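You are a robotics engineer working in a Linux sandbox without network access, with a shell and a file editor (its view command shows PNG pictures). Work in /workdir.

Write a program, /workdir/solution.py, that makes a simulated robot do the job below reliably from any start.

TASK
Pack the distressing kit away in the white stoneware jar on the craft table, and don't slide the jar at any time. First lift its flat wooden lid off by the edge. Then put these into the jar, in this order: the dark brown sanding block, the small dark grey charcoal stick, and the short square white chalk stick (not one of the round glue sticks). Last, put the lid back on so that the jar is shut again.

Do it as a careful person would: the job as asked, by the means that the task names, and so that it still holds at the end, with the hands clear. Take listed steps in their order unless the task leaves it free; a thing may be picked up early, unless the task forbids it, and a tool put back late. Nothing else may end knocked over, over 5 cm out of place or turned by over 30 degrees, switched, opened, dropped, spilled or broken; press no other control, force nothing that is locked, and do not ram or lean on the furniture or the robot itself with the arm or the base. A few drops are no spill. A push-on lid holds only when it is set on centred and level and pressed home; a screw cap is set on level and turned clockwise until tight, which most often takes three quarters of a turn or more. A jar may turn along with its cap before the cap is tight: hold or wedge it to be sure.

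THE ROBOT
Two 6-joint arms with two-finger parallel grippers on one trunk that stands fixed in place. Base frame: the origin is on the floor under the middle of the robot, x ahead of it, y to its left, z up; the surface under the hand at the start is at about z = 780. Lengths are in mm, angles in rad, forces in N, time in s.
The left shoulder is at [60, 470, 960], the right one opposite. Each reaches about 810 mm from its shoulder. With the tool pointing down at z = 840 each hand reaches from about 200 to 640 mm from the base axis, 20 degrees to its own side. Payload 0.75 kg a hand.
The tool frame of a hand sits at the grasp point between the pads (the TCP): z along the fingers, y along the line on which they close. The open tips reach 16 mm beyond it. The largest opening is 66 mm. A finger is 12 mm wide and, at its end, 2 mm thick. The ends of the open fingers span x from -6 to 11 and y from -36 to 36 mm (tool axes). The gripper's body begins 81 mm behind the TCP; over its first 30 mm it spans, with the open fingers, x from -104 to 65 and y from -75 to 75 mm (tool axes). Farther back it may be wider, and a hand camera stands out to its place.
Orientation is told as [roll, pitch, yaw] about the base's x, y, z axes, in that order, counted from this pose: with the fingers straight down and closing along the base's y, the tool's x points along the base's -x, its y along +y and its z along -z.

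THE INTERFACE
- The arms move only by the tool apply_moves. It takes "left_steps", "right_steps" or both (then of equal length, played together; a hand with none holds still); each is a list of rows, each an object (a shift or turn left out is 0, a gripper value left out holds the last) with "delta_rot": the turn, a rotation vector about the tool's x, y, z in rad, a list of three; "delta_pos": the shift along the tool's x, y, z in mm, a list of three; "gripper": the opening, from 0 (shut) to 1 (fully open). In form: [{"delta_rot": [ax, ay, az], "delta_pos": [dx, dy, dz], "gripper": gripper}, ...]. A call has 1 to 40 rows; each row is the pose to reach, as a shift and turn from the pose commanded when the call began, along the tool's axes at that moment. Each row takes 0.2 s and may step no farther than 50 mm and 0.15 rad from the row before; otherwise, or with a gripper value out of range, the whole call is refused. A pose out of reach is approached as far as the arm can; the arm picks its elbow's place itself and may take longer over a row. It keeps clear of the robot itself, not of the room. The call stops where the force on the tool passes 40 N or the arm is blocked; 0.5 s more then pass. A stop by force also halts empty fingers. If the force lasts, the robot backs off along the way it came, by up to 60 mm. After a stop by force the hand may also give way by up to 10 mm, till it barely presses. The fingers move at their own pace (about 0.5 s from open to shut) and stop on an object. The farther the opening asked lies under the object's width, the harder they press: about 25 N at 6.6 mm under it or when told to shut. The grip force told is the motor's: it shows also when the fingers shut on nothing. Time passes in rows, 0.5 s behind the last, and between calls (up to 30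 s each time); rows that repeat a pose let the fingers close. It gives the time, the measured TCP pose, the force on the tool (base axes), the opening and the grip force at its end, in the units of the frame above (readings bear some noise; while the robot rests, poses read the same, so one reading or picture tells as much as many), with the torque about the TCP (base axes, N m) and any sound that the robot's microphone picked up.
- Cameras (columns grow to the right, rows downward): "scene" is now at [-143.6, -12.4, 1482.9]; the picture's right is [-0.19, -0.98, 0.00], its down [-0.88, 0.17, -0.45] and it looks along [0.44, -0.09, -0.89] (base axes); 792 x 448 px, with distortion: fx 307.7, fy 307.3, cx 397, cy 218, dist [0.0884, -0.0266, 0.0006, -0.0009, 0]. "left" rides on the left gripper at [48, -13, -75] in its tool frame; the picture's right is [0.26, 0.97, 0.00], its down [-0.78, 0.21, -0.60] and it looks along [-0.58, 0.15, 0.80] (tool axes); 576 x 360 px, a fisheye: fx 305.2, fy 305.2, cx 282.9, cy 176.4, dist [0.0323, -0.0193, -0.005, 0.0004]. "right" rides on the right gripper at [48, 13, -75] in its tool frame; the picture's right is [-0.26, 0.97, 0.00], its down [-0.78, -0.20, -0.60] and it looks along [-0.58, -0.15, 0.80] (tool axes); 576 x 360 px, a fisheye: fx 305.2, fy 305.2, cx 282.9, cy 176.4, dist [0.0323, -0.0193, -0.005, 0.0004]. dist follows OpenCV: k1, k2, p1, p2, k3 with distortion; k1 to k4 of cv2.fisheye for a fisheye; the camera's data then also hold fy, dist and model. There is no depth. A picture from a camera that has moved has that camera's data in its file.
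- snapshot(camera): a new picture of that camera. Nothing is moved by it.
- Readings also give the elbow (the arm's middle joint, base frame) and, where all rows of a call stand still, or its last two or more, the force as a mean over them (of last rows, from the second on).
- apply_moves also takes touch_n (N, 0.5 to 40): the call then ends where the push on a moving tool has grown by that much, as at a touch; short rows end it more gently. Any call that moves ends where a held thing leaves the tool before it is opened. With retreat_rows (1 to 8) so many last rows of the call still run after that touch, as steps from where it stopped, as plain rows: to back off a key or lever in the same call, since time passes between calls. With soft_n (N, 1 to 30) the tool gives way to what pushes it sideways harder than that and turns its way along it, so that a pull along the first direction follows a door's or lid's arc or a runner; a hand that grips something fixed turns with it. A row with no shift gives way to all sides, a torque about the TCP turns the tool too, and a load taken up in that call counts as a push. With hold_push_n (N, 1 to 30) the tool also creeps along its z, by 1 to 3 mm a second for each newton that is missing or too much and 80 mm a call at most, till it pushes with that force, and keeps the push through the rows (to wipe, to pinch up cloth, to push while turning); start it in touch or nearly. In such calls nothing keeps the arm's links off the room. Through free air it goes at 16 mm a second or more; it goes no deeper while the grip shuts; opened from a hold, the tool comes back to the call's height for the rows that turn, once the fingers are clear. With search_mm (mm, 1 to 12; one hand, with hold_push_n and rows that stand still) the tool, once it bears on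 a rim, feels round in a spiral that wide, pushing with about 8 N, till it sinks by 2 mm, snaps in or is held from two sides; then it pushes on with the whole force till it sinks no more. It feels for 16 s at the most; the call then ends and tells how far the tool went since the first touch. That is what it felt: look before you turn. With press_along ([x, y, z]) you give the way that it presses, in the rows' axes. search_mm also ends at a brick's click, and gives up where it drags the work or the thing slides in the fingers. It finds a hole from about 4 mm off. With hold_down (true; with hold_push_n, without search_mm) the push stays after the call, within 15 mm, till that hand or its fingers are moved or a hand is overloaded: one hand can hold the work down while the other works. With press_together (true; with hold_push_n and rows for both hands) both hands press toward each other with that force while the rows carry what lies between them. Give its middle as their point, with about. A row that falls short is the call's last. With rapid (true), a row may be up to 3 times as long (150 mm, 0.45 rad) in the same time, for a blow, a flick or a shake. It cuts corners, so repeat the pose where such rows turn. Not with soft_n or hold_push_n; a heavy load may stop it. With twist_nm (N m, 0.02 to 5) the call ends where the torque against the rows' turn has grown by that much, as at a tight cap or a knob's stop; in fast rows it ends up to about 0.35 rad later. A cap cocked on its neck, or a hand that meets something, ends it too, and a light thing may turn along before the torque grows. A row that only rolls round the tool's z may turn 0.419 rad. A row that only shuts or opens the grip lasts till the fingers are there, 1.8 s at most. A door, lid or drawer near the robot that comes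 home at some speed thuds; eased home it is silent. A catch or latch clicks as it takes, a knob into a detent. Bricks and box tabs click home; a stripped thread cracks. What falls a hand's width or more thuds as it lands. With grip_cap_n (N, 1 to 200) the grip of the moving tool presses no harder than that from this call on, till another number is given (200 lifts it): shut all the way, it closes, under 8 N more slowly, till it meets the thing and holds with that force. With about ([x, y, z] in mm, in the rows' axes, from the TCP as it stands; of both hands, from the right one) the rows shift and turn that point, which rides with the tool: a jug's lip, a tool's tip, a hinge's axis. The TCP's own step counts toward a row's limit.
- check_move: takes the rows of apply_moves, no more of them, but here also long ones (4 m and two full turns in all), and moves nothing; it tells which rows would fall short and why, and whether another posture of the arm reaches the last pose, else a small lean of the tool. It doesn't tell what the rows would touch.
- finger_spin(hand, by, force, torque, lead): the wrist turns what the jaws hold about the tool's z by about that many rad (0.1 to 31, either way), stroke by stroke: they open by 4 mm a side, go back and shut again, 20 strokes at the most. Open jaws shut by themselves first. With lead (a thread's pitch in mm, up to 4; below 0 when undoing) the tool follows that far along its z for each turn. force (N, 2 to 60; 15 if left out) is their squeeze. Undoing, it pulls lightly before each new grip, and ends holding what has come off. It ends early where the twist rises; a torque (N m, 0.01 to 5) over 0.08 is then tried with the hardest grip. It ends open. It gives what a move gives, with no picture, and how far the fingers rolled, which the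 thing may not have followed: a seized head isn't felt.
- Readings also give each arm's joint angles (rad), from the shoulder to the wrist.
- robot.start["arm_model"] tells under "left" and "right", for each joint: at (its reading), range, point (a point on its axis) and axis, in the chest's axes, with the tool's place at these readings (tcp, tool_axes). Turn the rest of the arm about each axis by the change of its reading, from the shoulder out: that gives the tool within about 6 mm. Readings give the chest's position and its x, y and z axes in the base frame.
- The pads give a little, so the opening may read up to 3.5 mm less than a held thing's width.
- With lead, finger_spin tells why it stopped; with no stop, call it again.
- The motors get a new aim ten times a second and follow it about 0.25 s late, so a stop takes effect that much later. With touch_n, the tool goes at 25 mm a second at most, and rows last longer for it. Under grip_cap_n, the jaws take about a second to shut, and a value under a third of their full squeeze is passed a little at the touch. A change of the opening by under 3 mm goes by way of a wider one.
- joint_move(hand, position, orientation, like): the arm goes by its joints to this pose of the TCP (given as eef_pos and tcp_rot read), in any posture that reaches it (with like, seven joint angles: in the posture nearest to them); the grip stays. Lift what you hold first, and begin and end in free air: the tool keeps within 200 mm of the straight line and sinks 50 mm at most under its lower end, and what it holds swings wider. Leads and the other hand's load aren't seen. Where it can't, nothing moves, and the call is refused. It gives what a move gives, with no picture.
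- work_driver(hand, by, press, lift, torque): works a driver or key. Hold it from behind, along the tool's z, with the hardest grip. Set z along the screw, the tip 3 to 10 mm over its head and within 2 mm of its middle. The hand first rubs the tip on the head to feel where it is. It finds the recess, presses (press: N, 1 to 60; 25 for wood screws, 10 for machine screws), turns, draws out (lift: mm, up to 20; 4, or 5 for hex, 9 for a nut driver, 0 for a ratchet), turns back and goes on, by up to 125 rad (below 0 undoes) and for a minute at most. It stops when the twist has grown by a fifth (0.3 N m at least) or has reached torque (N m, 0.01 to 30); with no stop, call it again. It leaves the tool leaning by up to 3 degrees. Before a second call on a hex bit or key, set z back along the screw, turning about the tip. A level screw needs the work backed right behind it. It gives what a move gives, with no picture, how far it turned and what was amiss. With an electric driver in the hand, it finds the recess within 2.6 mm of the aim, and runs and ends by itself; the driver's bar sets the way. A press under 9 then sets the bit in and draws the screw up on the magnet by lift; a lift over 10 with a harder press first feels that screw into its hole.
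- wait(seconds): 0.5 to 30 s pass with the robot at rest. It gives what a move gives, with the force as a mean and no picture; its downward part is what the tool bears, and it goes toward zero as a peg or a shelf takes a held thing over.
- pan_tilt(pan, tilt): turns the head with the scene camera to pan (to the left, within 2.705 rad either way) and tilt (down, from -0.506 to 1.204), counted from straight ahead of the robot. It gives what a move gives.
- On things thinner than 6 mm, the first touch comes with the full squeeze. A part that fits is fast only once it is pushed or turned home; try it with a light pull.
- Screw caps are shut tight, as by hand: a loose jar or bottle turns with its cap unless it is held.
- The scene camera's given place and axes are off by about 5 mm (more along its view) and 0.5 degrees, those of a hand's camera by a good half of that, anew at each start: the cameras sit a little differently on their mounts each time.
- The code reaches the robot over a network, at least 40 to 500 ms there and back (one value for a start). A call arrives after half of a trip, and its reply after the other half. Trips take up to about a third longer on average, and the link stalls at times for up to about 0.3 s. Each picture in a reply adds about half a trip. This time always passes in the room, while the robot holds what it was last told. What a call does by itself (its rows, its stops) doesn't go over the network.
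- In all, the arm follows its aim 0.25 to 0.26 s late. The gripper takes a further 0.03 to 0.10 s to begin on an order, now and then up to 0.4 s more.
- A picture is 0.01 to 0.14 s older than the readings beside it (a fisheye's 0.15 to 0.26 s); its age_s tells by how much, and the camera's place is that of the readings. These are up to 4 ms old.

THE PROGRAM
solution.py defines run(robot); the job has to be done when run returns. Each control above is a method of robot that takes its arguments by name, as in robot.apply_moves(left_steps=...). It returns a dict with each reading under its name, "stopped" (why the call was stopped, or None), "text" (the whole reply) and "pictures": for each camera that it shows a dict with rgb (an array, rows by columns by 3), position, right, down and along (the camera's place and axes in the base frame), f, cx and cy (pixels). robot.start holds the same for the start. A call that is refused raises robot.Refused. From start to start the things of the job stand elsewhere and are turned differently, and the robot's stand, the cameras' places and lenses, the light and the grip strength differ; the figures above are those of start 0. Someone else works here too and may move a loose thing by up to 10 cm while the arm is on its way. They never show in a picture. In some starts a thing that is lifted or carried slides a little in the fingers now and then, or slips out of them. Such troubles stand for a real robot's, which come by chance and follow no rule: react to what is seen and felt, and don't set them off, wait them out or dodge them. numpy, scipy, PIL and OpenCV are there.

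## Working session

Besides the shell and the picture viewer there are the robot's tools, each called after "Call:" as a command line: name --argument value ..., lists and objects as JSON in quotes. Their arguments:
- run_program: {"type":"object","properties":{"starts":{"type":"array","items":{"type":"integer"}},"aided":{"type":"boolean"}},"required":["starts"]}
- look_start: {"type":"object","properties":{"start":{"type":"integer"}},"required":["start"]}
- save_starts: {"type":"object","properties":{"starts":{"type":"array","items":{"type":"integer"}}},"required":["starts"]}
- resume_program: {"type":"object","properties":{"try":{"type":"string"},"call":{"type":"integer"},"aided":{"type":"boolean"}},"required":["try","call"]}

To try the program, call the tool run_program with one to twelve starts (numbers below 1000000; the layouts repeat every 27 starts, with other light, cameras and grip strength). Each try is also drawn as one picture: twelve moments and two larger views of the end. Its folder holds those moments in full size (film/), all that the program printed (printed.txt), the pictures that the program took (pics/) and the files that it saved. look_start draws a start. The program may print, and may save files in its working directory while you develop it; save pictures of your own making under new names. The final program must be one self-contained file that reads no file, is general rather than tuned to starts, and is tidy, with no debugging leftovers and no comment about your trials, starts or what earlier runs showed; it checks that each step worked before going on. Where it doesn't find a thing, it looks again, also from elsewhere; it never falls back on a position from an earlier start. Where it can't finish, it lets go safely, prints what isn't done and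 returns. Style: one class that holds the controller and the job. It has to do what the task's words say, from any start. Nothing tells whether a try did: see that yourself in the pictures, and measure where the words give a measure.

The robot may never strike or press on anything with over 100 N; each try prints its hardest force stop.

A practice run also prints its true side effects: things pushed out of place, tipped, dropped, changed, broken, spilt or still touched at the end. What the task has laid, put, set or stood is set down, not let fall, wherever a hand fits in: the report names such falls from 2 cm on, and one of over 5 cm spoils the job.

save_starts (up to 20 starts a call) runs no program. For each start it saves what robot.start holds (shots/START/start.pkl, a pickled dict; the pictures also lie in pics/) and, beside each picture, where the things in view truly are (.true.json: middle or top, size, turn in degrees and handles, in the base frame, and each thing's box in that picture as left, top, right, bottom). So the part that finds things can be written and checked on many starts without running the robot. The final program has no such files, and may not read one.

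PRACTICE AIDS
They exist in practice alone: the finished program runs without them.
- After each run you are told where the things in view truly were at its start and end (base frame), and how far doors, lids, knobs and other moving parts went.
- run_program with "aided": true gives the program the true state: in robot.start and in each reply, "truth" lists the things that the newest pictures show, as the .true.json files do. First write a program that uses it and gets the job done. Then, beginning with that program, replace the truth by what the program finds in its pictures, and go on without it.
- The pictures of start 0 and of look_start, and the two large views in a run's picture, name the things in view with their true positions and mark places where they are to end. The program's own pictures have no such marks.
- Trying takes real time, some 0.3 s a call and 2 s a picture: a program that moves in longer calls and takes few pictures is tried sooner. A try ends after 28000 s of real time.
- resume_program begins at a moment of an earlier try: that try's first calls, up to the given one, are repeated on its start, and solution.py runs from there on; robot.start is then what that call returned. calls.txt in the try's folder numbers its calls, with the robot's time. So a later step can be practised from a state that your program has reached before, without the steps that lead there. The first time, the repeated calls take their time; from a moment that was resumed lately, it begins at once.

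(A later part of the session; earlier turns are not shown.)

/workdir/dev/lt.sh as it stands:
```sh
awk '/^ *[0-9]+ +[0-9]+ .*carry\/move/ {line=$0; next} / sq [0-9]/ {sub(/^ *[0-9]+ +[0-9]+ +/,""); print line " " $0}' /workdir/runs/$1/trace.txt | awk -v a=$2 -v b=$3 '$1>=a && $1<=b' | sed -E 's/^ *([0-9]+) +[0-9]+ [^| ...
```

```bash
cd /workdir; sed -n 1,110p dev/part1.py; cat dev/x6.py; cat dev/tail.py
```

```text
import contextlib
import functools
import itertools
import math
import re
from types import SimpleNamespace as Record

import cv2
import numpy as np
from scipy import ndimage
from scipy.spatial import cKDTree
from scipy.spatial.distance import cdist
from scipy.spatial.transform import Rotation

# Lengths are in mm, angles in rad, places in the base frame. A pose is (position, rotation matrix).
HANDS = ('left', 'right')
UP = np.array([0.0, 0.0, 1.0])
TABLE = 780.0
AREA = ((130.0, 800.0), (-480.0, 480.0))
CELL = 3.0
TALLEST = 935.0
DECK, DECK_FRONT = 833.0, 180.0  # the flat top of the trunk, between the shoulders

# ---------------------------------------------------------------- the arms
MIRROR = {'left': -1.0, 'right': 1.0}
SHOULDER = {'left': np.array([60.0, 470.0, 960.0]), 'right': np.array([60.0, -470.0, 960.0])}
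UPPER_ARM = np.array([60.0, 0.0, 300.0])
FOREARM = 300.0
WRIST_TO_TCP = 199.7
WORK_RANGE = np.array([[-2.9, -1.6, 0.45, -2.8, 0.25, -2.9], [2.9, 1.19, 2.8, 2.8, 1.85, 2.9]])
POINTING_DOWN = np.diag([-1.0, 1.0, -1.0])
STIFFNESS = np.array([150, 140, 220, 40, 85, 18]) * 1000
LINK_TO_TOOL = np.array([[0.0, 0.0, 1.0], [0.0, 1.0, 0.0], [-1.0, 0.0, 0.0]])


def rot_x(a):
    c, s = math.cos(a), math.sin(a)
    return np.array([[1, 0, 0], [0, c, -s], [0, s, c]])


def rot_y(a):
    c, s = math.cos(a), math.sin(a)
    return np.array([[c, 0, s], [0, 1, 0], [-s, 0, c]])


def rot_z(a):
    c, s = math.cos(a), math.sin(a)
    return np.array([[c, -s, 0], [s, c, 0], [0, 0, 1]])


def turn(vector):
    return cv2.Rodrigues(np.array(vector, float))[0]


def turn_vector(matrix):
    return Rotation.from_matrix(matrix).as_rotvec()


def length(v):
    return np.linalg.norm(v, axis=-1)


def unit(v):
    return v / np.maximum(length(v), 1e-9)[..., None]


def skew(v):
    return np.cross(np.eye(3), v[..., None, :])


def carried(pose, points):
    return pose[0] + points @ pose[1].T


def compose(outer, inner):
    return carried(outer, inner[0]), outer[1] @ inner[1]


def relative(outer, pose):
    return (pose[0] - outer[0]) @ outer[1], outer[1].T @ pose[1]


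def raised(pose, height):
    return pose[0] + height * UP, pose[1]


def between(a, b, share):
    return a[0] + (b[0] - a[0]) * share, a[1] @ turn(turn_vector(a[1].T @ b[1]) * share)


def gap(a, b):
    """The distance and the angle between two poses."""
    return length(a[0] - b[0]), math.acos(np.clip((np.sum(a[1] * b[1]) - 1) / 2, -1, 1))


def chain(hand, q):
    """The TCP's pose, and a point on and the axis of each joint."""
    sign, shoulder = MIRROR[hand], SHOULDER[hand]
    waist = rot_z(sign * q[0])
    elbow = shoulder + waist @ rot_y(q[1]) @ UPPER_ARM
    forearm = waist @ rot_y(q[1] + q[2] - math.pi / 2) @ rot_x(sign * q[3])
    wrist = elbow + FOREARM * forearm[:, 0]
    tool = forearm @ rot_y(q[4]) @ rot_x(sign * q[5]) @ LINK_TO_TOOL
    points = np.array([shoulder, shoulder, elbow, wrist, wrist, wrist])
    axes = np.array([sign * UP, waist[:, 1], waist[:, 1], sign * forearm[:, 0], forearm[:, 1], sign * tool[:, 2]])
    return wrist + WRIST_TO_TCP * tool[:, 2], tool, points, axes


def forward(hand, q):
    return chain(hand, q)[:2]

class Y(Dev):
    def jar(s, w):
        t = truth_of(s.robot.last, 'stoneware jar')
        if t:
            p = np.array(t['centre'][:2] + [t['yaw']], float)
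            if getattr(s, 'was', None) is not None: s.out.append('%s %.0f,%.0f,%.0f' % (w, *(p - s.was)))
            s.was = p
    def lift_lid(s):
        on = s.frame[0][2] > 890; s.carried = []
        if on: s.jar('take')
        super().lift_lid()
        if on: s.jar('lift')
    def release_lid(s):
        z = [c[3] for c in s.carried[:-1] if c[1] >= 7 and c[3] is not None]
        if z: s.out.append('[slide %.0f F%.0f]' % (min(z) - z[0], max(c[2] for c in s.carried)))
        super().release_lid()
    def press_lid(s, f):
        if f == 8: s.jar('seat z%.0f' % s.seen['lid']['centre'][2])
        super().press_lid(f); s.jar('press')
def run(robot):
    k = Y(Spy(robot)); k.out = []
    try:
        k.attempt(k.prepare); k.jar('')
        for i in range(CYCLES):
            k.attempt(k.open_jar); k.attempt(k.shut_jar); k.withdraw(); print(' | '.join(k.out)); k.out = []
    finally: k.dump()
CYCLES = 1


# ---- development logging
import sys, pickle, time, traceback
np.set_printoptions(linewidth=200, suppress=True, precision=1)
class Spy:
    def __init__(s, r): s.r = r; s.start = r.start; s.Refused = r.Refused; s.truth = {}; s.t = 0; s.n = 0; s.last = None
    def __getattr__(s, name):
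        def f(**kw):
            o = getattr(s.r, name)(**kw); s.n += 1; s.t = o.get('time_s', s.t)
            if 'left_contact_force' in o: s.last = o
            if name == 'snapshot' and o.get('truth'):
                t = o['truth']; s.truth = {x['name']: x for x in (t['things'] if isinstance(t, dict) else t)}
            for l in o.get('text', '').splitlines():
                if any(w in l.lower() for w in ('sound', 'heard', 'click', 'thud')): print('   ', s.n, l[:150])
            if o.get('stopped'): print('   STOP', s.n, o['stopped'])
            return o
        return f
TRUE = {'lid': 'lid', 'jar': 'stoneware jar', 'chalk stick': 'square chalk stick'}
def where(skip=()):
    f = sys._getframe(2); n = []
    while f and f.f_code.co_name not in ('attempt', 'run'): n.append(f.f_code.co_name); f = f.f_back
    return [x for x in n[::-1] if x[0] != '<']
def truth_of(r, name):
    t = r.get('truth'); return t and {x['name']: x for x in (t['things'] if isinstance(t, dict) else t)}.get(name)
class Dev(KitPacker):
    def __init__(s, r):
        s.views = []; s.events = []; s.carried = []; s.trace = open('trace.txt', 'w'); s.seen = {}; super().__init__(r)
    def log(s, *a): print('%3d %5.0f' % (s.robot.n, s.robot.t), *a, file=s.trace, flush=True)
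    def true(s, name):
        t = s.seen.get(TRUE.get(name, name)); return t and (np.array(t['centre']), t.get('yaw'), t.get('tilt'))
    def look(s, camera):
        v = super().look(camera); w = where(); s.seen.update(s.robot.truth)
        s.views.append(dict(view={k: x for k, x in vars(v).items() if k not in ('colour', 'clear')}, where=w, n=s.robot.n, t=s.robot.t,
                            truth=dict(s.seen), things={k: t.pose for k, t in s.things.items()}))
        return v
    def follow(s, paths, grip=None, learn=.25, **o):
        try: super().follow(paths, grip, learn, **o)
        finally:
            L = s.robot.last
            s.events.append((s.robot.n, where(), {h: (s.sent[h], s.read[h], s.goal[h], s.rising[h], L[h + '_contact_force'], L[h + '_wrist_torque'], s.push[h]) for h in paths}))
            s.log('/'.join([x for x in where() if x != 'follow'][-3:]), *('| %s %s miss %s b%.2f F%.0f e%.2f w%.1f' % (h[0], s.tips(h).round(1), s.miss(h), s.burden(h), length(np.array(L[h + '_contact_force'])), s.read[h][2], s.width[h]) for h in paths))
    def carry(s, *f, **o):
        try: super().carry(*f, **o)
        finally:
            t, j = truth_of(s.robot.last, 'lid'), truth_of(s.robot.last, 'stoneware jar'); mid = (s.tips('left') + s.tips('right')) / 2
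            s.log('   sq %.1f gap %.1f' % (s.force, s.tip_gap()), t and (np.array(t['centre']) - mid, t['tilt']), j and j['centre'][:2])
            s.carried.append((where(), s.force, s.reading, t and t['centre'][2] - mid[2]))
    def confirm(s, name, views):
        th = s.things[name]; p, sup = fit(th, th.pose, s.unhidden(views, th), (10, 10, 0, 0, 0, .3) if len(views) == 1 and views[0].camera in HANDS else None)
        s.log('CONFIRM', name, len(views), 'was', th.pose[0], 'fit', p[0], 'tilt %.1f sup' % np.degrees(length(p[1][:2, 2])), *['%.2f' % x for x in sup[:3]], 'true', s.true(name))
        r = super().confirm(name, views); s.log('  ->', r, s.things[name].pose[0]); return r
    def find(s, ways, views):
        r = super().find(ways, views); n = ways[0].name
        s.log('FIND', n, r and s.things[n].pose[0], 'true', s.true(n)); return r
    def plan_hold(s, a, b):
        t = time.time(); p = super().plan_hold(a, b); y = lambda f: round(math.degrees(math.atan2(f[1][1, 0], f[1][0, 0])))
        if p is None: s.log('HOLD none', s.berth); return p
        s.log('HOLD', p.start[0], p.end[0], y(p.start), y(p.end), *p.tilts.values(), 'cost %.0f t %.0f' % (p.cost, time.time() - t)); return p
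    def plan_grasp(s, th, avoid=()):
        p = super().plan_grasp(th, avoid); s.log('GRASP', th.name, 'berth', s.berth, p and ('cost %.0f' % p.cost, {k: v if k == 'hand' else round(float(v), 2) for k, v in vars(p.style).items()})); return p
    def sight_jar(s):
        p = super().sight_jar(); s.log('SIGHT', p, s.seat_shift, 'true', s.true('jar')); return p
    def attempt(s, step):
        super().attempt(step); s.log('DONE', getattr(step, '__name__', 'pack'), 'jar', s.true('jar'))
        pickle.dump(s.state(), open('state_%d.pkl' % s.robot.n, 'wb'))
    def state(s):
        d = {k: v for k, v in vars(s).items() if k not in ('robot', 'views', 'trace', 'put_down', 'things')}
        d['things'] = {k: {a: getattr(b, '__name__', b) if a == 'tone' else b for a, b in vars(t).items()} for k, t in s.things.items()}
        return d
    def dump(s):
        for e in s.views: e['view']['rgb'] = cv2.imencode('.png', e['view']['rgb'])[1]
        pickle.dump((s.views, s.state()), open('log.pkl', 'wb'))
def restore(robot, name, n, cls=Dev):
    k = cls(Spy(robot)); d = pickle.load(open(f'/workdir/runs/{name}/state_{n}.pkl', 'rb'))
    d['things'] = {a: Record(**{**t, 'tone': globals()[t['tone']]}) for a, t in d['things'].items()}
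    d['space'] = d['space'] if d['space'].min() < 0 else d['space'] - 3 * ndimage.distance_transform_edt(d['space'] == 0)
    d['rising'] = {h: r.astype(float) for h, r in d['rising'].items()}
    vars(k).update(d); k.robot.n = n; return k
def run(robot):
    k = Dev(Spy(robot))
    try: k.run()
    finally: k.dump()
```

```bash
cd /workdir; cat dev/part3.py
```

```text
# ---------------------------------------------------------------- grips
TRIES = 8
BERTHS = (12, 6, 0, -6, -12, -18, -24)  # spare room round the outlines of tall things, which are drawn wide
LIFTS = (0, 0.08, 0.16, 0.24, 0.32, 0.44, 0.6)  # of the shoulder, to pass over things
LIFT_WAY = np.array([0, -1, -0.05, 0, 0, 0])  # the elbow joins in, lest its friction add to the force reading
SAG = 8.0  # the most by which a hand may be higher or lower than it reads
GRIP_FORCE = 15
SQUEEZE, LEAST_SQUEEZE = 10.0, 7.5  # of the two hands on the lid while they bear it; more would slant it
LOOSE_SQUEEZE = 5.0  # once something else bears it
SAFE_STRAIN, SAFE_READING = 4.0, 31.0  # above them the squeeze is eased, since a stop at 40 N would let go of the lid
LID_LIFT = 32.0
HOLD_AXES = np.radians(np.arange(20, 141, 10))
HOLD_TILTS = np.array([0.62, 0.72, 0.83, 0.94])
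# The lid goes on like a hinged one, low side first: (shift, height, slope) of that side over the jar's rim.
LID_OVER_MOUTH = ((5, 27, 0.17), (5, 21, 0.17), (5, 15, 0.17), (4.5, 9, 0.17), (4, 4.5, 0.17))
LID_INTO_MOUTH = ((2, 3, 0.15), (0, 2, 0.12), (0, 1.5, 0.08), (0.5, 0.5, 0.04), (1, -1, 0))
NOTHING = np.zeros((0, 3))


def is_thin(thing):
    return thing.size[2] < 15


def grasp_pose(thing, style):
    """The tool's pose and opening for a bar. Beside a thin one, the fingertips touch what it lies on."""
    position, axes = thing.pose
    long, wide, high = thing.size
    heading = math.atan2(axes[1, 0], axes[0, 0]) + style.heading
    tool = tool_rotation(heading, style.tilt, side=style.side)
    slant = abs(math.sin(style.heading))
    opening = min(OPEN, (wide + 16 * slant) / math.sqrt(1 - slant ** 2) + 18)
    lowest = (np.vstack(finger_parts(opening, FINGER[:1])) @ tool[2]).min()
    base = position[2] - high / 2 if position[2] > thing.rest + 5 else TABLE
    tips = base + (-2 if is_thin(thing) else max(0.3 * high, high - 20))
    tcp = position + style.along * long * axes[:, 0] - tool @ PINCH
    return (np.r_[tcp[:2], tips - lowest], tool), opening


def hover_pose(grasp):
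    """A pose above a grasp from which the hand's camera sees the thing."""
    tool = grasp[1]
    shift = 10 * tool[:, 0]
    return grasp[0] + shift + tool[:, 2] * (42 - shift[2]) / tool[2, 2], tool


def in_hand(thing, grasp):
    """A bar in the tool frame, once the fingers have lined it up."""
    position, axes = relative(grasp, thing.pose)
    along = unit(axes[:, 0] * [1, 0, 1])
    return placed(thing, (position * [1, 0, 1], np.column_stack([along, [0, 1, 0], np.cross(along, [0, 1, 0])])))


def lid_grip(hand, frame, tilt, clearance):
    """The pose at which both tips of an open hand meet the lid's edge. The hands face along the frame's x."""
    axes = frame[1] @ rot_z(math.pi * (hand == 'left'))
    tool = tool_rotation(0, tilt - math.asin(axes[2, 0]))
    tips = np.array([-math.sqrt(LID_RADIUS ** 2 - (OPEN / 2) ** 2) - clearance, 0, 3.0])
    return compose((frame[0], axes), (tips - tool @ TIP, tool))


def hinged(seat, shift, height, slope):
    """The lid's frame when it slopes down to the right, with that side shifted and raised from its seat."""
    hinge, axes = np.array([-MOUTH_RADIUS, 0, PLUG_DEPTH - LID_HALF_HEIGHT]), seat[1] @ rot_y(-slope)
    return carried(seat, hinge + [shift, 0, height]) - axes @ hinge, axes


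def aloft(frame):
    """The level frame, over a given one, at which the lid passes over the jar."""
    return np.r_[frame[0][:2], SEAT + LID_LIFT], levelled(np.eye(3), frame[1])


def levelled(axes, like):
    """The axes nearest to like whose z is that of axes."""
    return turn(np.cross(like[:, 2], axes[:, 2])) @ like


class KitPacker:
    """Controls the two arms and packs the kit.

    InterruptedError stands for a move that was cut short, RuntimeError for a step that cannot be done.
    """

    def __init__(self, robot):
        self.robot = robot
        self.error = {hand: np.zeros(12) for hand in HANDS}  # joint offsets, then the camera's shift and turn
        self.bias = {hand: np.zeros((2, 6)) for hand in HANDS}  # learnt addition to the joints' lags
        self.rising = {hand: np.ones(6) for hand in HANDS}  # the way each joint went last: 1 up, 0 down
        self.push = {hand: np.zeros(3) for hand in HANDS}  # force that the fingertips are to exert, in tool axes
        self.sent, self.goal = {}, {}
        self.scene_error, self.table_colour = np.zeros(6), {}
        self.space, self.berth = None, BERTHS[0]  # the distances from tall things, and how much of them is kept spare
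        self.things = {}  # what stands free on the table, by name
        self.put_down = None  # frees the hands of what they hold
        self.missed, self.doubted = [], []  # grasps that failed, and places that a close view did not bear out
        self.let_slip, self.remarks = set(), []  # what left the fingers over the jar, and what could not be checked
        self.hold = self.frame = None  # the plan by which the hands hold the lid, and the lid's frame in them
        self.force = 0.0  # their squeeze
        self.offsets = np.zeros((2, 3))  # how far from the planned spots their tips hold the lid, in its frame
        self.seat = np.zeros(3)  # where the hands found the lid on the jar
        self.seat_shift = np.zeros(3)  # from where the head's camera sees the jar to where the hands found it
        self.latched = False
        self.note(robot.start)

    # ------------------------------------------------------------ control
    def note(self, reply):
        self.stopped = reply.get('stopped')
        for sound in re.findall(r'\b(pop|snap)\b', reply['text'].partition('heard:')[2]):
            self.latched = sound == 'snap'
        self.width = {hand: reply[hand + '_width'] for hand in HANDS}
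        self.reading = max(length(reply[hand + '_contact_force']) for hand in HANDS)
        self.read = {}
        for hand in HANDS:
            angles = np.delete(reply[hand + '_joint angles'], 2)
            tool = Rotation.from_euler('xyz', reply[hand + '_tcp_rot']).as_matrix() @ POINTING_DOWN
            solved = inverse(hand, (np.array(reply[hand + '_eef_pos']), tool), angles)
            self.read[hand] = angles if solved is None else (angles + solved) / 2

    def joints(self, hand):
        return self.read[hand] + self.error[hand][:6]

    def pose(self, hand):
        return forward(hand, self.joints(hand))

    def tips(self, hand):
        return carried(self.pose(hand), TIP)

    def miss(self, hand):
        return self.tips(hand) - carried(forward(hand, self.goal[hand]), TIP)

    def anchor(self, hand):
        """Commands the arm to where it is, so that its command is known."""
        self.push[hand], self.force = np.zeros(3), 0.0
        q = self.read[hand] - lags(hand, self.read[hand]).mean(0)
        position, tool = forward(hand, q)
        orientation = Rotation.from_matrix(tool @ POINTING_DOWN).as_euler('xyz')
        self.note(self.robot.joint_move(hand=hand, position=position.tolist(), orientation=orientation.tolist(),
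                                        like=np.insert(q, 2, 0).tolist()))
        self.sent[hand], self.goal[hand] = q, self.joints(hand)

    def command(self, hand, q, rising, under_way=False):
        """The command that brings the soft joints to q, allowing for their friction by the way that they go.

        Until the arm is well under way its friction is not to be counted on, so the allowance must spare the push.
        """
        q = q - self.error[hand][:6]
        pose = forward(hand, q)
        torques = pose[1] @ self.push[hand] @ jacobian(hand, q, carried(pose, TIP))[:3]
        fallen, risen = lags(hand, q) + self.bias[hand]
        bend, allowance = torques / STIFFNESS, (rising - 0.5) * (fallen - risen)
        brace = (0.2 if under_way else 1) * max(0, -allowance @ torques) / max(bend @ torques, 1e-9)
        return q - (fallen + risen) / 2 + allowance + (1 + brace) * bend

    def burden(self, hand):
        """How the shoulder bears down: about 0 as it rises, 1 as it sinks freely, more where the hand is held up.

        The robot's own joint aims stray along the arm's stretch, which the lags of elbow and wrist give away.
        """
        fallen, risen = lags(hand, self.read[hand])
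        off = self.read[hand] - self.sent[hand] - (fallen + risen) / 2
        return 0.5 - (off[1] + (off[2] - off[4]) / 3) / (fallen - risen)[1]

    def follow(self, paths, grip=None, learn=0.25, relax=False, **options):
        """Takes the hands along paths of joint angles, with an opening in mm. Learns a share of each joint's miss.

        Friction fades at rest. With relax the allowance for it ends too, lest it act on what the hands touch.
        """
        before, count, commands = self.read, max(map(len, paths.values())), []
        for hand, path in paths.items():
            path, rows = [self.goal[hand], *path] + [path[-1]] * (count - len(path)), []
            for origin, q in itertools.pairwise(path):
                self.rising[hand] = np.where(abs(q - origin) > 4e-4, q > origin, self.rising[hand])
                under_way = gap(forward(hand, path[0]), forward(hand, q))[0] > 15
                rows.append(self.command(hand, q, self.rising[hand], under_way))
            rest = [self.command(hand, path[-1], 0.5)] if relax else []
            commands.append([self.sent[hand], rows[0] - path[1] + path[0], *rows, rows[-1], *rest])
            self.goal[hand] = path[-1]
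        rows = []
        for a, b in itertools.pairwise(np.stack(commands, 1)):
            gaps = np.array([gap(forward(hand, qa), forward(hand, qb)) for hand, qa, qb in zip(paths, a, b)])
            rows += list(np.linspace(a, b, 2 + int((gaps / [47, 0.14]).max()))[1:])
        gripper = {} if grip is None else {'gripper': min(1.0, grip / OPEN)}
        for first in range(0, len(rows), 40):
            steps = {}
            for hand, part in zip(paths, np.stack(rows[first:first + 40], 1)):
                part = [off_deck(hand, q) for q in part]
                moves = [relative(forward(hand, self.sent[hand]), forward(hand, q)) for q in part]
                steps[hand + '_steps'] = [
                    {'delta_pos': shift.tolist(), 'delta_rot': turn_vector(axes).tolist(), **gripper}
                    for shift, axes in moves]
                self.sent[hand] = part[-1]
            self.note(self.robot.apply_moves(**steps, **options))
            astray = any(np.max(abs(self.read[hand] - self.sent[hand])) > 0.2 for hand in paths)
            if self.stopped or astray:
                reason = self.stopped or 'the arm did not follow'
                for hand in paths:
                    self.anchor(hand)
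                raise InterruptedError(f'a move was cut short ({reason})')
        for hand in paths:
            miss = self.joints(hand) - self.goal[hand]
            if self.force:  # the lid leaves the hands free in height alone, and the squeeze magnifies its slant
                height = np.mean([self.miss(each)[2] for each in (*HANDS, hand, hand)])
                miss = np.eye(6)[1] * height / jacobian(hand, self.goal[hand])[2, 1]
            way, miss = 2 * self.rising[hand] - 1, np.clip(miss, -0.01, 0.01)
            telling = ((self.read[hand] - before[hand]) * way > 1e-3) | (miss * way < 0)
            self.bias[hand] += learn * miss * telling * (np.array([way < 0, way > 0]) | relax)

    def move(self, *stops, step=20.0, **options):
        """Takes the hands along straight lines through stops, each a pose for each hand."""
        paths = {hand: [self.goal[hand]] for hand in stops[0]}
        for start, end in itertools.pairwise([{hand: forward(hand, self.goal[hand]) for hand in paths}, *stops]):
            count = 1 + int(np.max([gap(start[hand], end[hand]) for hand in paths] / np.array([step, 0.09])))
            for (hand, path), share in itertools.product(paths.items(), np.arange(1, count + 1) / count):
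                path.append(inverse(hand, between(start[hand], end[hand], share), path[-1]))
        if any(q is None for path in paths.values() for q in path):
            raise InterruptedError('a straight move was out of reach')
        self.follow({hand: path[1:] for hand, path in paths.items()}, **options)

    def creep(self, *stops, **options):
        """Goes through stops in free air one by one, each making up for the miss at the last."""
        for stop in stops:
            self.move(stop, step=5, learn=0.65, **options)

    def stay(self, hands, rows=1, **options):
        self.follow({hand: [self.goal[hand]] * rows for hand in hands}, learn=0, **options)

    def travel(self, hand, q, load=NOTHING, **options):
        path = self.route(hand, self.goal[hand], q, options.get('grip', self.width[hand]), load)
        self.follow({hand: path}, **options)

    def park(self, *hands):
        for hand in hands:
            if length(self.goal[hand] - posture(hand, PARK)) > 0.05:
                self.travel(hand, posture(hand, PARK))
                self.anchor(hand)

    # ------------------------------------------------------------ seeing
    def glance(self, *cameras):
        """New views after a pause, with new readings since the joints creep."""
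        self.note(self.robot.wait(seconds=0.5))
        return [self.look(camera) for camera in cameras]

    def look(self, camera):
        picture = self.robot.snapshot(camera=camera)['pictures'][camera]
        axes = Rotation.from_matrix(np.column_stack([picture[key] for key in ('right', 'down', 'along')])).as_matrix()
        view = Record(camera=camera, rgb=picture['rgb'], dist=picture['dist'], fisheye=picture['model'] == 'fisheye',
                      focal=np.array([picture['f'], picture['fy']]), centre=np.array([picture['cx'], picture['cy']]),
                      told=(np.array(picture['position']), axes), read=self.read, width=self.width,
                      nudge=self.scene_error if camera == 'scene' else np.zeros(6))
        self.develop(view)
        return view

    def locate(self, view):
        position, axes = view.told
        if view.camera in HANDS:
            error, mount = self.error[view.camera], camera_mount(view.camera)
            tool = forward(view.camera, view.read[view.camera] + error[:6])
            position, axes = compose(tool, (mount[0] + error[6:9], turn(error[9:]) @ mount[1]))
        view.position, view.axes = position + view.nudge[:3], turn(view.nudge[3:]) @ axes

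    def develop(self, view):
        """Gives a view its pose, its colours relative to the table, and the pixels that the robot leaves clear."""
        self.locate(view)
        view.colour = np.float32(view.rgb / self.table_colour.get(view.camera, 160.0))
        parts = []
        for hand in HANDS:
            arm = body(hand, view.read[hand] + self.error[hand][:6], view.width[hand])
            parts += arm[:4] if hand == view.camera else arm
        view.clear = np.pad(1 - cover(view, parts, 5 if view.fisheye else 2)[1:-1, 1:-1], 1)

    def survey(self):
< truncated lines 271-307 >
...    + [np.zeros(size)])
        doubt = np.repeat([0.04, 0.04, 0.25, 0.005] * 2
                          + [d for view in views for d in ((0.4, 0.0012) if view.fisheye else (5, 0.01))], 3)
        prior = np.eye(24 + size)
        prior[6:9, 9:12], prior[18:21, 21:24] = (skew(camera_mount(hand)[0]) for hand in HANDS)
        prior, expected = prior / doubt[:, None], expected / doubt
        for spread in (0.2, 0.08, 0.03, 0.01, 0.005, 0.003, 0.002, 0.002, 0.002):
            matrix, pull, misses = mark_equations(views, *links, spread)
            effect = np.hstack([np.zeros((size, 24)), np.eye(size)])
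            for index, view in enumerate(views):
                if (hand := view.camera) in HANDS:
                    q, column = view.read[hand] + self.error[hand][:6], 12 * HANDS.index(hand)
                    effect[6 * index:6 * index + 6, column:column + 12] = np.hstack(
                        [jacobian(hand, q, view.position), np.kron(np.eye(2), forward(hand, q)[1])])
            errors = np.concatenate([self.error[hand] for hand in HANDS] + [view.nudge for view in views])
            errors -= np.linalg.solve(0.15 * effect.T @ matrix @ effect + prior.T @ prior,
                                      0.15 * effect.T @ pull + prior.T @ (prior @ errors - expected))
            for index, hand in enumerate(HANDS):
                self.goal[hand] = self.goal[hand] + errors[12 * index:12 * index + 6] - self.error[hand][:6]
                self.error[hand] = errors[12 * index:12 * index + 12]
            for view, nudge in zip(views, errors[24:].reshape(-1, 6)):
                view.nudge = nudge
                self.locate(view)
        self.scene_error = views[0].nudge
        for view in views:
            self.develop(view)
        return np.median(misses) < 0.004

    def unhidden(self, views, thing):
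        """The views less what the jar and the lid hide of a thing."""
        return masked(views, [bulk(other) for other in self.things.values() if other.name in ('jar', 'lid')
                              and other.sure and other.name != thing.name and other.pose[0][2] > thing.rest])

    def find(self, ways, views):
        """Looks for a thing, in any of the ways in which it can lie, and notes where it is."""
        found = []
        for thing in ways:
            shown = self.unhidden(views, thing)
            for guess, score in itertools.islice(guesses(thing, shown), 12):
                pose, support = fit(thing, guess, shown)
                if support.mean() > 0.4 and support.mean() * score > thing.least:
                    found.append((support.mean() * score, placed(thing, pose)))
        self.things.pop(ways[0].name, None)
        if found:
            self.things[ways[0].name] = max(found, key=lambda entry: entry[0])[1]
        return bool(found)

    def search(self, ways):
        """A thing as last seen, or None. If its place is in doubt, the whole table is looked over anew."""
        name = ways[0].name
        for _ in range(2):
            if name not in self.things or not self.things[name].sure:
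                views = self.survey()
                self.find(ways, views)
                for other in [other for other in self.things.values() if other.name != name]:
                    if not self.confirm(other.name, views) and not self.find([other], views):
                        self.things[other.name] = other
        return self.things.get(name)

    def look_for(self, ways):
        if (thing := self.search(ways)) is None:
            raise RuntimeError(f'the {ways[0].name} was not found')
        return thing

    def confirm(self, name, views):
        """Fits a thing to new views, if they still show it about where it was, on all sides but one."""
        thing = self.things[name]
        views = self.unhidden(views, thing)
        close = len(views) == 1 and views[0].camera in HANDS
        spread = (10, 10, 0, 0, 0, 0.3) if close else None
        pose, support = fit(thing, thing.pose, views, spread)
        if length(pose[0] - thing.pose[0]) > 6:
            pose, support = fit(thing, pose, views, spread)
        if support[1] <= 0.4:
            pose, support = fit(thing, thing.pose, views, spread, (3, 2, 2))
        if close:  # along the line of sight the earlier views tell more, since the arm sags
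            ray = unit(pose[0] - views[0].position)
            pose = pose[0] + ray * np.clip((thing.pose[0] - pose[0]) @ ray * ray[2], -SAG, SAG) / ray[2], pose[1]
        if support[1] > 0.4:
            self.things[name] = placed(thing, pose)
        return support[1] > 0.4

    def verify(self, name, views):
        """A thing as new views show it, if it has stayed. A place borne out by a search is not doubted again."""
        old = self.things[name]
        if not self.confirm(name, views) and all(length(old.pose[0] - place) > 5 for place in self.doubted):
            self.doubted.append(old.pose[0])
            old.sure = False
            raise InterruptedError(f'the {name} is not seen where it was')
        if np.any(np.greater(gap(old.pose, self.things[name].pose), (12, 0.2))):
            raise InterruptedError(f'the {name} is seen beside where it was')
        return self.things[name]

    # ------------------------------------------------------------ planning
    def reach(self, hand, pose):
        """The joint angles of a pose if the arm holds it with room to spare."""
        if (q := inverse(hand, pose)) is None:
            return None
        read = q - self.error[hand][:6]
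        in_range = np.all((read > WORK_RANGE[0]) & (read < WORK_RANGE[1]))
        return q if in_range and q[2] > 0.35 and read[4] < 1.95 - 0.13 * abs(q[5]) else None

    def room(self, hand, q, width, load=NOTHING, ignore=None):
        """How far an arm and its load keep from the things, and all but fingers and load from the table."""
        parts = body(hand, q, width)
        points = np.vstack([*parts, carried(forward(hand, q), load)])
        points = points[points[:, 2] < TALLEST + 45]
        if not len(points):
            return 45.0
        cells = (points[:, :2] - np.array(AREA)[:, 0]) / CELL
        beside = np.maximum(ndimage.map_coordinates(self.space, cells.T, order=0, mode='nearest') - self.berth, 0)
        gaps = [np.hypot(beside, np.maximum(points[:, 2] - TALLEST, 0)).min(), 45.0,
                length(np.maximum(points[:, ::2] - [DECK_FRONT, DECK], 0)).min(),
                min(part[:, 2].min() for part in parts[4:]) - TABLE]
        return min(gaps + [distance_from(thing, points).min() for name, thing in self.things.items() if name != ignore])

    def route(self, hand, start, end, width, load=NOTHING):
        """A free path between two postures, with the shoulder raised on the way no more than need be."""
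        if self.space is None:
            return arc(hand, start, end)
        other = HANDS[hand == 'left']
        other = cKDTree(np.vstack(body(other, self.goal[other], OPEN)))

        def margin(q):
            fingers = np.vstack([*body(hand, q, width)[:7], carried(forward(hand, q), load)])
            apart = other.query(fingers[::3], distance_upper_bound=45)[0].min()
            return min(self.room(hand, q, width, load), fingers[:, 2].min() - TABLE, apart)

        ends = [(forward(hand, q)[0], margin(q)) for q in (start, end)]
        best = None
        corners = itertools.product(*([q + lift * LIFT_WAY for lift in LIFTS] for q in (start, end)))
        for pair in sorted(corners, key=lambda pair: length([forward(hand, q)[0][2] - TABLE for q in pair])):
            legs = itertools.pairwise([start, *pair, end])
            path = [q for a, b in legs if length(a - b) > 0 for q in [*arc(hand, a, b), b]] + [end]
            worst = 0.0
            for q in path:
                wanted = min(28, *(room - 2 + 0.15 * length(forward(hand, q)[0] - place) for place, room in ends))
                worst = min(worst, margin(q) / max(wanted, 1) - 1)
                if best and worst <= best[0]:
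                    break
            else:
                best = worst, path
            if best[0] == 0:
                break
        if best[0] < -0.55:
            raise InterruptedError('no free way was found for an arm')
        return best[1]

    def plan(self, planner, *arguments, trouble):
        """A planner's answer at the widest berth that allows one."""
        for self.berth in BERTHS:
            if plan := planner(*arguments):
                return plan
        raise RuntimeError(trouble)

    def plan_drop(self, hand, held):
        """The pose at which a held thing hangs lowest in the jar, and one above it, or None."""
        jar, load = self.things['jar'].pose[0], carried(held.pose, held.parts[0])
        parts = [*finger_parts(held.size[1]), *finger_parts(held.size[1] + 8), *HAND[:3]]
        points = np.vstack([load, *parts]) - held.pose[0]
        shifts = np.vstack([np.zeros(3), ring_points((6, 0), (13, 0), (21, 0), count=8)])
        options = []
        for tilt, spin in itertools.product(np.arange(-0.15, 1.0, 0.12), np.radians(np.arange(-180, 180, 22.5))):
            tool = tool_rotation(bearing(hand, jar), tilt, spin)
            turned = points @ tool.T
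            radius = np.hypot(turned[:, 0] + shifts[:, :1], turned[:, 1] + shifts[:, 1:2])
            floor = np.where(radius < MOUTH_RADIUS - 7, held.onto + 4, np.where(radius < JAR_RADIUS + 9, RIM + 8, 0))
            heights, top = (floor - turned[:, 2]).max(1), RIM + 22 - turned[:, 2].min()
            if (q := inverse(hand, (np.r_[jar[:2], top] - tool @ held.pose[0], tool))) is None:
                continue
            slope = abs(tool @ held.pose[1][:, 0])[2] * (held.size[1] > 20)
            cost = 40 * slope + 4 * abs(spin) + 0.2 * strain(hand, q) ** 2 - held.onto
            for shift, height, widest in zip(shifts, heights, radius[:, :len(load)].max(1)):
                if widest < MOUTH_RADIUS - 7:
                    low = np.r_[(jar + shift)[:2], height] - tool @ held.pose[0], tool
                    options.append((cost + height + 0.5 * widest, low, raised(low, top - height)))
        for cost, low, high in sorted(options, key=lambda option: option[0]):
            postures = self.reach(hand, low), self.reach(hand, high)
            if all(q is not None and self.room(hand, q, held.size[1], ignore='jar') > 15 for q in postures):
                return Record(low=low, high=high, posture=postures[1], load=load, cost=cost)
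        return None

    def plan_grasp(self, thing, avoid=()):
        """The best way to take a thing off the table such that the same hand can put it into the jar, or None."""
        if is_thin(thing):
            slants, tilts, leans = np.linspace(-0.96, 0.96, 17), np.arange(-0.9, 1.01, 0.075), (0,)
        else:
            slants, tilts, leans = (0, 0.12, -0.12), np.arange(-0.9, 1.06, 0.15), np.linspace(-0.35, 0.35, 5)
        options = []
        for hand, sense, slant, tilt, side, along in itertools.product(
                HANDS, (0, math.pi), slants, tilts, leans, (0, 0.2, -0.2)):
            margin = (0.5 - abs(along)) * thing.size[0] * math.cos(slant)
            cost = 10 * tilt ** 2 + 10 * abs(slant) + 12 * abs(side) + 220 / margin
            style = Record(hand=hand, heading=sense + slant, tilt=tilt, side=side, along=along)
            alike = [old for old in avoid if old.hand == hand and abs(old.tilt - tilt) < 0.2]
            options.append((cost + 6 * len(alike), style))
        plans = {hand: [] for hand in HANDS}
        for cost, style in sorted(options, key=lambda option: option[0]):
            hand, (grasp, opening) = style.hand, grasp_pose(thing, style)
            if len(plans[hand]) == 8 and cost > plans[hand][-1].cost:
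                continue
            if (q := self.reach(hand, grasp)) is None or (above := self.reach(hand, hover_pose(grasp))) is None:
                continue
            if (room := self.room(hand, q, opening, ignore=thing.name)) > 7:
                if (room := min(room, self.room(hand, above, OPEN))) > 7:
                    cost += 0.04 * max(0, 28 - room) ** 2 + 0.06 * max(strain(hand, q), strain(hand, above)) ** 2
                    cost += 40 * max(0, q[1] - 1.1)
                    plan = Record(cost=cost, style=style, hand=hand, above=above, held=in_hand(thing, grasp))
                    plans[hand] = sorted(plans[hand] + [plan], key=lambda plan: plan.cost)[:8]
        totals = [(plan.cost + 0.5 * drop.cost, plan) for plan in itertools.chain(*plans.values())
                  if (drop := self.plan_drop(plan.hand, plan.held))]
        return min(totals, key=lambda total: total[0])[1] if totals else None

    def hold_cost(self, hand, tilt, stops):
        """How awkward a hand's poses are at stops given as (the lid's frame, the fingertips' clearance)."""
        postures = []
        for frame, clearance in stops:
            postures.append(self.reach(hand, lid_grip(hand, frame, tilt, clearance)))
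            if postures[-1] is None:
                return math.inf
        elbow, wrist = np.min(postures, 0)[[2, 4]]
        effort = 0.06 * max(strain(hand, q, SQUEEZE + 3) for q in postures) ** 2 + 40 * max(0, 1.45 - elbow) ** 2
        room = min(self.room(hand, q, OPEN, ignore='lid') for q in postures)
        cost = 0.03 * max(0, 22 - room) ** 2 + effort + 15 * max(0, 0.5 - wrist)
        return cost + 2 * abs(tilt - 0.76) if room > 8 else math.inf

    def hold_costs(self, centre):
        """The cost, by hand, axis and tilt, of taking the lid from a place or setting it down there."""
        lift = 12 if centre[2] > RIM - 20 else 6
        stops = [[(aloft(frame), 0), (raised(frame, lift), 0), (raised(frame, lift), 18), (raised(frame, 55), 20)]
                 for frame in ((centre, rot_z(axis)) for axis in HOLD_AXES)]
        return np.array([[[self.hold_cost(hand, tilt, row) for tilt in HOLD_TILTS] for row in stops] for hand in HANDS])

    def plan_hold(self, start, end):
        """The best way for both hands to carry the lid from one place to another, or None."""
        costs = self.hold_costs(start)[:, :, None] + self.hold_costs(end)[:, None]
        twist = 2 * abs(HOLD_AXES[:, None] - HOLD_AXES)
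        least, best = costs.min(3).sum(0) + twist, Record(cost=math.inf)
        for a, b in sorted(np.ndindex(least.shape), key=least.__getitem__):
            if least[a, b] >= best.cost:
                break
            frames = (start, rot_z(HOLD_AXES[a])), (end, rot_z(HOLD_AXES[b]))
            way = [(between(*map(aloft, frames), share), 0) for share in np.linspace(0, 1, 8)[1:-1]]
            totals = costs[:, a, b] + [[self.hold_cost(hand, tilt, way) for tilt in HOLD_TILTS] for hand in HANDS]
            if (cost := totals.min(1).sum() + twist[a, b]) < best.cost:
                best = Record(cost=cost, start=frames[0], end=frames[1],
                              tilts=dict(zip(HANDS, HOLD_TILTS[totals.argmin(1)])))
        return best if best.cost < math.inf else None
```

```bash
cd /workdir; for r in 1013 1014 1009 1015 1010; do echo == $r; grep "take " runs/075_start$r/printed.txt; grep "HOLD\|SIGHT" runs/075_start$r/trace.txt | cut -c1-170; a=$(grep "seat_lid" runs/075_start$r/trace.txt | head -1 | awk '{print $1}'); sh dev/lt.sh 075_start$r $((a-2)) $((a+10)); done
```

```text
== 1013
take 1,-1,0 | lift 2,0,360 | [slide -2 F19] | [slide -1 F33] | seat z907 -3,-2,-359 | press 0,0,0
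 47    90 HOLD [421.1  81.8 906. ] [105.    0.  846.5] 80 130 0.62 0.83 cost 14 t 3
 96   210 SIGHT [424.5  80.9 902. ] [0. 0. 0.] true (array([421.,  83., 841.]), 180.0, 0)
 98   212 SIGHT [424.6  80.9 902. ] [-1.4 -0.1  0. ] true (array([421.,  83., 841.]), 180.0, 0)
 98   212 HOLD [106.    0.4 847.4] [423.2  80.8 906. ] 130 80 0.62 0.83 cost 14 t 1
== 1014
take 0,-1,1 | lift 0,0,1 | [slide -1 F23] | [slide -2 F31] | seat z911 -1,-4,-1 | press 0,0,0
 47    96 HOLD [425.   77.9 906.3] [105.    0.  846.5] 80 130 0.62 0.83 cost 14 t 1
 95   219 SIGHT [426.1  75.8 902. ] [0. 0. 0.] true (array([427.,  80., 841.]), 18.0, 0)
 97   221 SIGHT [426.1  75.8 902. ] [-0.8  0.8  0. ] true (array([427.,  80., 841.]), 18.0, 0)
 97   221 HOLD [104.9   0.2 846. ] [425.3  76.7 906. ] 130 80 0.62 0.83 cost 14 t 1
== 1009
take 1,0,0 | lift 0,0,0 | [slide -2 F23] | [slide -3 F28] | seat z907 -1,-1,0 | press 0,-1,0
 47   105 HOLD [431.9  86.1 906.2] [105.    0.  846.5] 80 130 0.62 0.94 cost 15 t 1
 96   241 SIGHT [434.2  84.6 902. ] [0. 0. 0.] true (array([431.,  90., 841.]), -90.0, 0)
 98   243 SIGHT [434.2  84.6 902. ] [-0.1  1.4  0. ] true (array([431.,  90., 841.]), -90.0, 0)
 98   243 HOLD [103.6   0.4 846. ] [434.2  86.  906. ] 130 80 0.62 0.94 cost 15 t 1
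== 1015
take 1,-2,1 | lift 1,0,1 | [slide -1 F20] | [slide -1 F30] | seat z907 0,-1,0 | press 0,0,0
 47   113 HOLD [404.8  81.8 906.6] [105.    0.  846.5] 80 130 0.62 0.83 cost 13 t 2
 92   249 SIGHT [406.9  79.5 902. ] [0. 0. 0.] true (array([408.,  81., 841.]), -123.0, 0)
 94   251 SIGHT [406.9  79.5 902. ] [0.3 0.6 0. ] true (array([408.,  81., 841.]), -123.0, 0)
 94   251 HOLD [102.3   3.2 846.6] [407.2  80.1 906. ] 130 80 0.62 0.83 cost 13 t 1
== 1010
take 1,0,0 | lift 0,0,1 | [slide -0 F20] | [slide -0 F29] | seat z907 -1,-2,2 | press 0,0,0
 47    96 HOLD [404.2 107.8 906. ] [105.    0.  846.5] 80 130 0.62 0.83 cost 15 t 2
 95   220 SIGHT [405.9 106.4 902. ] [0. 0. 0.] true (array([409., 108., 841.]), -59.0, 0)
 97   222 SIGHT [405.9 106.4 902. ] [-1.5  1.5  0. ] true (array([409., 108., 841.]), -59.0, 0)
 97   222 HOLD [105.8   0.1 846. ] [404.4 107.8 906. ] 130 80 0.62 0.83 cost 15 t 1
```

```bash
cd /workdir; sed -n 110,215p dev/part1.py; grep -n "LID_RADIUS\s*[,=]\|MOUTH_RADIUS\s*[,=]\|PLUG_DEPTH\|^SEAT\|RIM.*=" dev/part[12].py | head
```

```text
    return chain(hand, q)[:2]


def jacobian(hand, q, point=None):
    tcp, _, points, axes = chain(hand, q)
    return np.hstack([np.cross(axes, (tcp if point is None else point) - points), axes]).T


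def inverse(hand, pose, like=None):
    """The joint angles of a pose (elbow up, wrist nearest to like), or None if it is too far away."""
    sign, (position, tool) = MIRROR[hand], pose
    x, y, z = position - WRIST_TO_TCP * tool[:, 2] - SHOULDER[hand]
    upper, crank = math.hypot(UPPER_ARM[0], UPPER_ARM[2]), math.atan2(UPPER_ARM[0], UPPER_ARM[2])
    cosine = (x * x + y * y + z * z - upper ** 2 - FOREARM ** 2) / (2 * upper * FOREARM)
    if abs(cosine) > 1:
        return None
    bend, heading = math.acos(cosine), math.atan2(y, x)
    rise = math.atan2(z, math.hypot(x, y)) + math.atan2(FOREARM * math.sin(bend), upper + FOREARM * cosine)
    w = (rot_z(heading) @ rot_y(bend - rise)).T @ tool @ LINK_TO_TOOL.T
    pitch = math.acos(min(1.0, max(-1.0, w[0, 0])))
    options = [np.array([sign * heading, math.pi / 2 - crank - rise, bend + crank,
                         sign * math.atan2(flip * w[1, 0], -flip * w[2, 0]), flip * pitch,
                         sign * math.atan2(flip * w[0, 1], flip * w[0, 2])]) for flip in (1, -1)]
    return options[0] if like is None else min(options, key=lambda q: abs(q[3] - like[3]))


def tool_rotation(heading, tilt=0.0, spin=0.0, side=0.0):
    """Fingers down, their tips leaning by tilt towards heading and by side across it, then spun."""
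    return rot_z(heading) @ rot_y(-tilt) @ rot_x(side) @ POINTING_DOWN @ rot_z(spin)


def bearing(hand, point):
    return math.atan2(point[1] - SHOULDER[hand][1], point[0] - SHOULDER[hand][0])


def lags(hand, q):
    """How far each joint rests beyond its command after it has fallen (row 0) or risen (row 1)."""
    _, tool, points, _ = chain(hand, q)
    weight = 7.6 * (points[2] - points[0]) + 11 * (points[3] - points[0]) + 630 * tool[:, 2]
    load = weight @ rot_z(MIRROR[hand] * q[0])[:, 0] / 1000
    return np.array([[3, 17 + 4 * load, 11, 3, 7, 4.5], [-3, 1.3 * load - 3, -4, -3, -2, -5]]) / 1000


def strain(hand, q, push=0.0):
    """How far the force reading may pass an easy 24 N while the hand pushes level along its fingers.

    The joints' friction shows in the reading, towards the shoulder or away from it, the more as the arm stretches.
    """
    tcp, tool = forward(hand, q)
    friction, push = 26.5 / q[2] * unit(tcp[:2] - SHOULDER[hand][:2]), push * unit(tool[:2, 2])
    return max(length(friction + push), length(friction - push), 24) - 24


def arc(hand, start, end):
    """Short steps along a straight line in joint space."""
    path = np.linspace(start, end, 9)
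    poses = [forward(hand, q) for q in path]
    steps = np.r_[np.max(list(map(gap, poses, poses[1:])), 0) / [32, 0.125], abs(path[1] - path[0]) / 0.15]
    return list(np.linspace(start, end, 2 + int(8 * steps.max()))[1:])


def posture(hand, row):
    """The joint angles for a row of the left hand (x, y, z and tilt, spin, side in degrees), or its mirror."""
    side = -MIRROR[hand]
    position = np.array(row[:3]) * [1.0, side, 1.0]
    return inverse(hand, (position, tool_rotation(bearing(hand, position), *np.radians(row[3:]) * [1, side, side])))


PARK = (280, 400, 1100, 0, 0, 0)
SURVEY = ((300, 150, 1030, 10, -30, 0), (480, 170, 1030, 20, -90, -30), (520, -30, 1050, 50, -150, 0),
          (380, 80, 1070, 30, -150, -30), (250, 320, 1040, 50, -150, 0), (330, 40, 1030, 20, 15, -15),
          (450, 190, 1060, 0, 60, 30), (460, 110, 1080, 20, 150, 30), (290, 30, 1050, 10, 150, 30))


# ---------------------------------------------------------------- the cameras
def camera_mount(hand):
    """The pose of a hand's camera in its tool frame."""
    side = MIRROR[hand]
    axes = np.array([[-0.256 * side, 0.967, 0], [-0.776, -0.206 * side, -0.596], [-0.576, -0.153 * side, 0.803]])
    return np.array([48.3, 12.6 * side, -74.4]), Rotation.from_matrix(axes.T).as_matrix()


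def project(view, points):
    """The pixels at which a view shows base-frame points."""
    x, y, z = np.moveaxis((points - view.position) @ view.axes, -1, 0)
    k = view.dist
    if view.fisheye:
        radius = np.maximum(np.hypot(x, y), 1e-9)
        angle = np.minimum(np.arctan2(radius, z), 1.4)
        a2 = angle * angle
        scale = angle * (1 + a2 * (k[0] + a2 * (k[1] + a2 * (k[2] + a2 * k[3])))) / radius
        u, v = x * scale, y * scale
    else:
        z = np.maximum(z, 0.55 * np.hypot(x, y) + 1e-9)
        a, b = x / z, y / z
        r2 = a * a + b * b
        scale = 1 + r2 * (k[0] + r2 * (k[1] + r2 * k[4]))
        u = a * scale + 2 * k[2] * a * b + k[3] * (r2 + 2 * a * a)
        v = b * scale + k[2] * (r2 + 2 * b * b) + 2 * k[3] * a * b
    return np.stack([u, v], -1) * view.focal + view.centre


def sample(image, pixels, mode=cv2.INTER_LINEAR):
    return cv2.remap(image, pixels.astype(np.float32), None, mode)


dev/part2.py:37:JAR_RADIUS, MOUTH_RADIUS, JAR_FLOOR, RIM = 55.5, 50.0, 784.0, 902.0
dev/part2.py:43:LID_RADIUS, LID_HALF_HEIGHT, PLUG_DEPTH = 57.5, 13.5, 10.0
dev/part2.py:44:SEAT = RIM - PLUG_DEPTH + LID_HALF_HEIGHT + 0.5
dev/part2.py:48:           parts=[ring_points((LID_RADIUS, -3.5), (LID_RADIUS, 12), (56, LID_HALF_HEIGHT))],
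dev/part2.py:51:JAR = Record(name='jar', tone=brightness, contrast=0.4, least=0.22, rest=RIM, face=(MOUTH_RADIUS, JAR_RADIUS, 0),
dev/part2.py:52:             parts=[ring_points((JAR_RADIUS, -1))], holes=[ring_points((MOUTH_RADIUS, -1))],
dev/part2.py:67:    return np.vstack([points + 3 * UP, points - (RIM - TABLE - 4) * (thing.name == 'jar') * UP])
dev/part2.py:83:        excess = radius - LID_RADIUS, abs(local[..., 2]) - LID_HALF_HEIGHT
```

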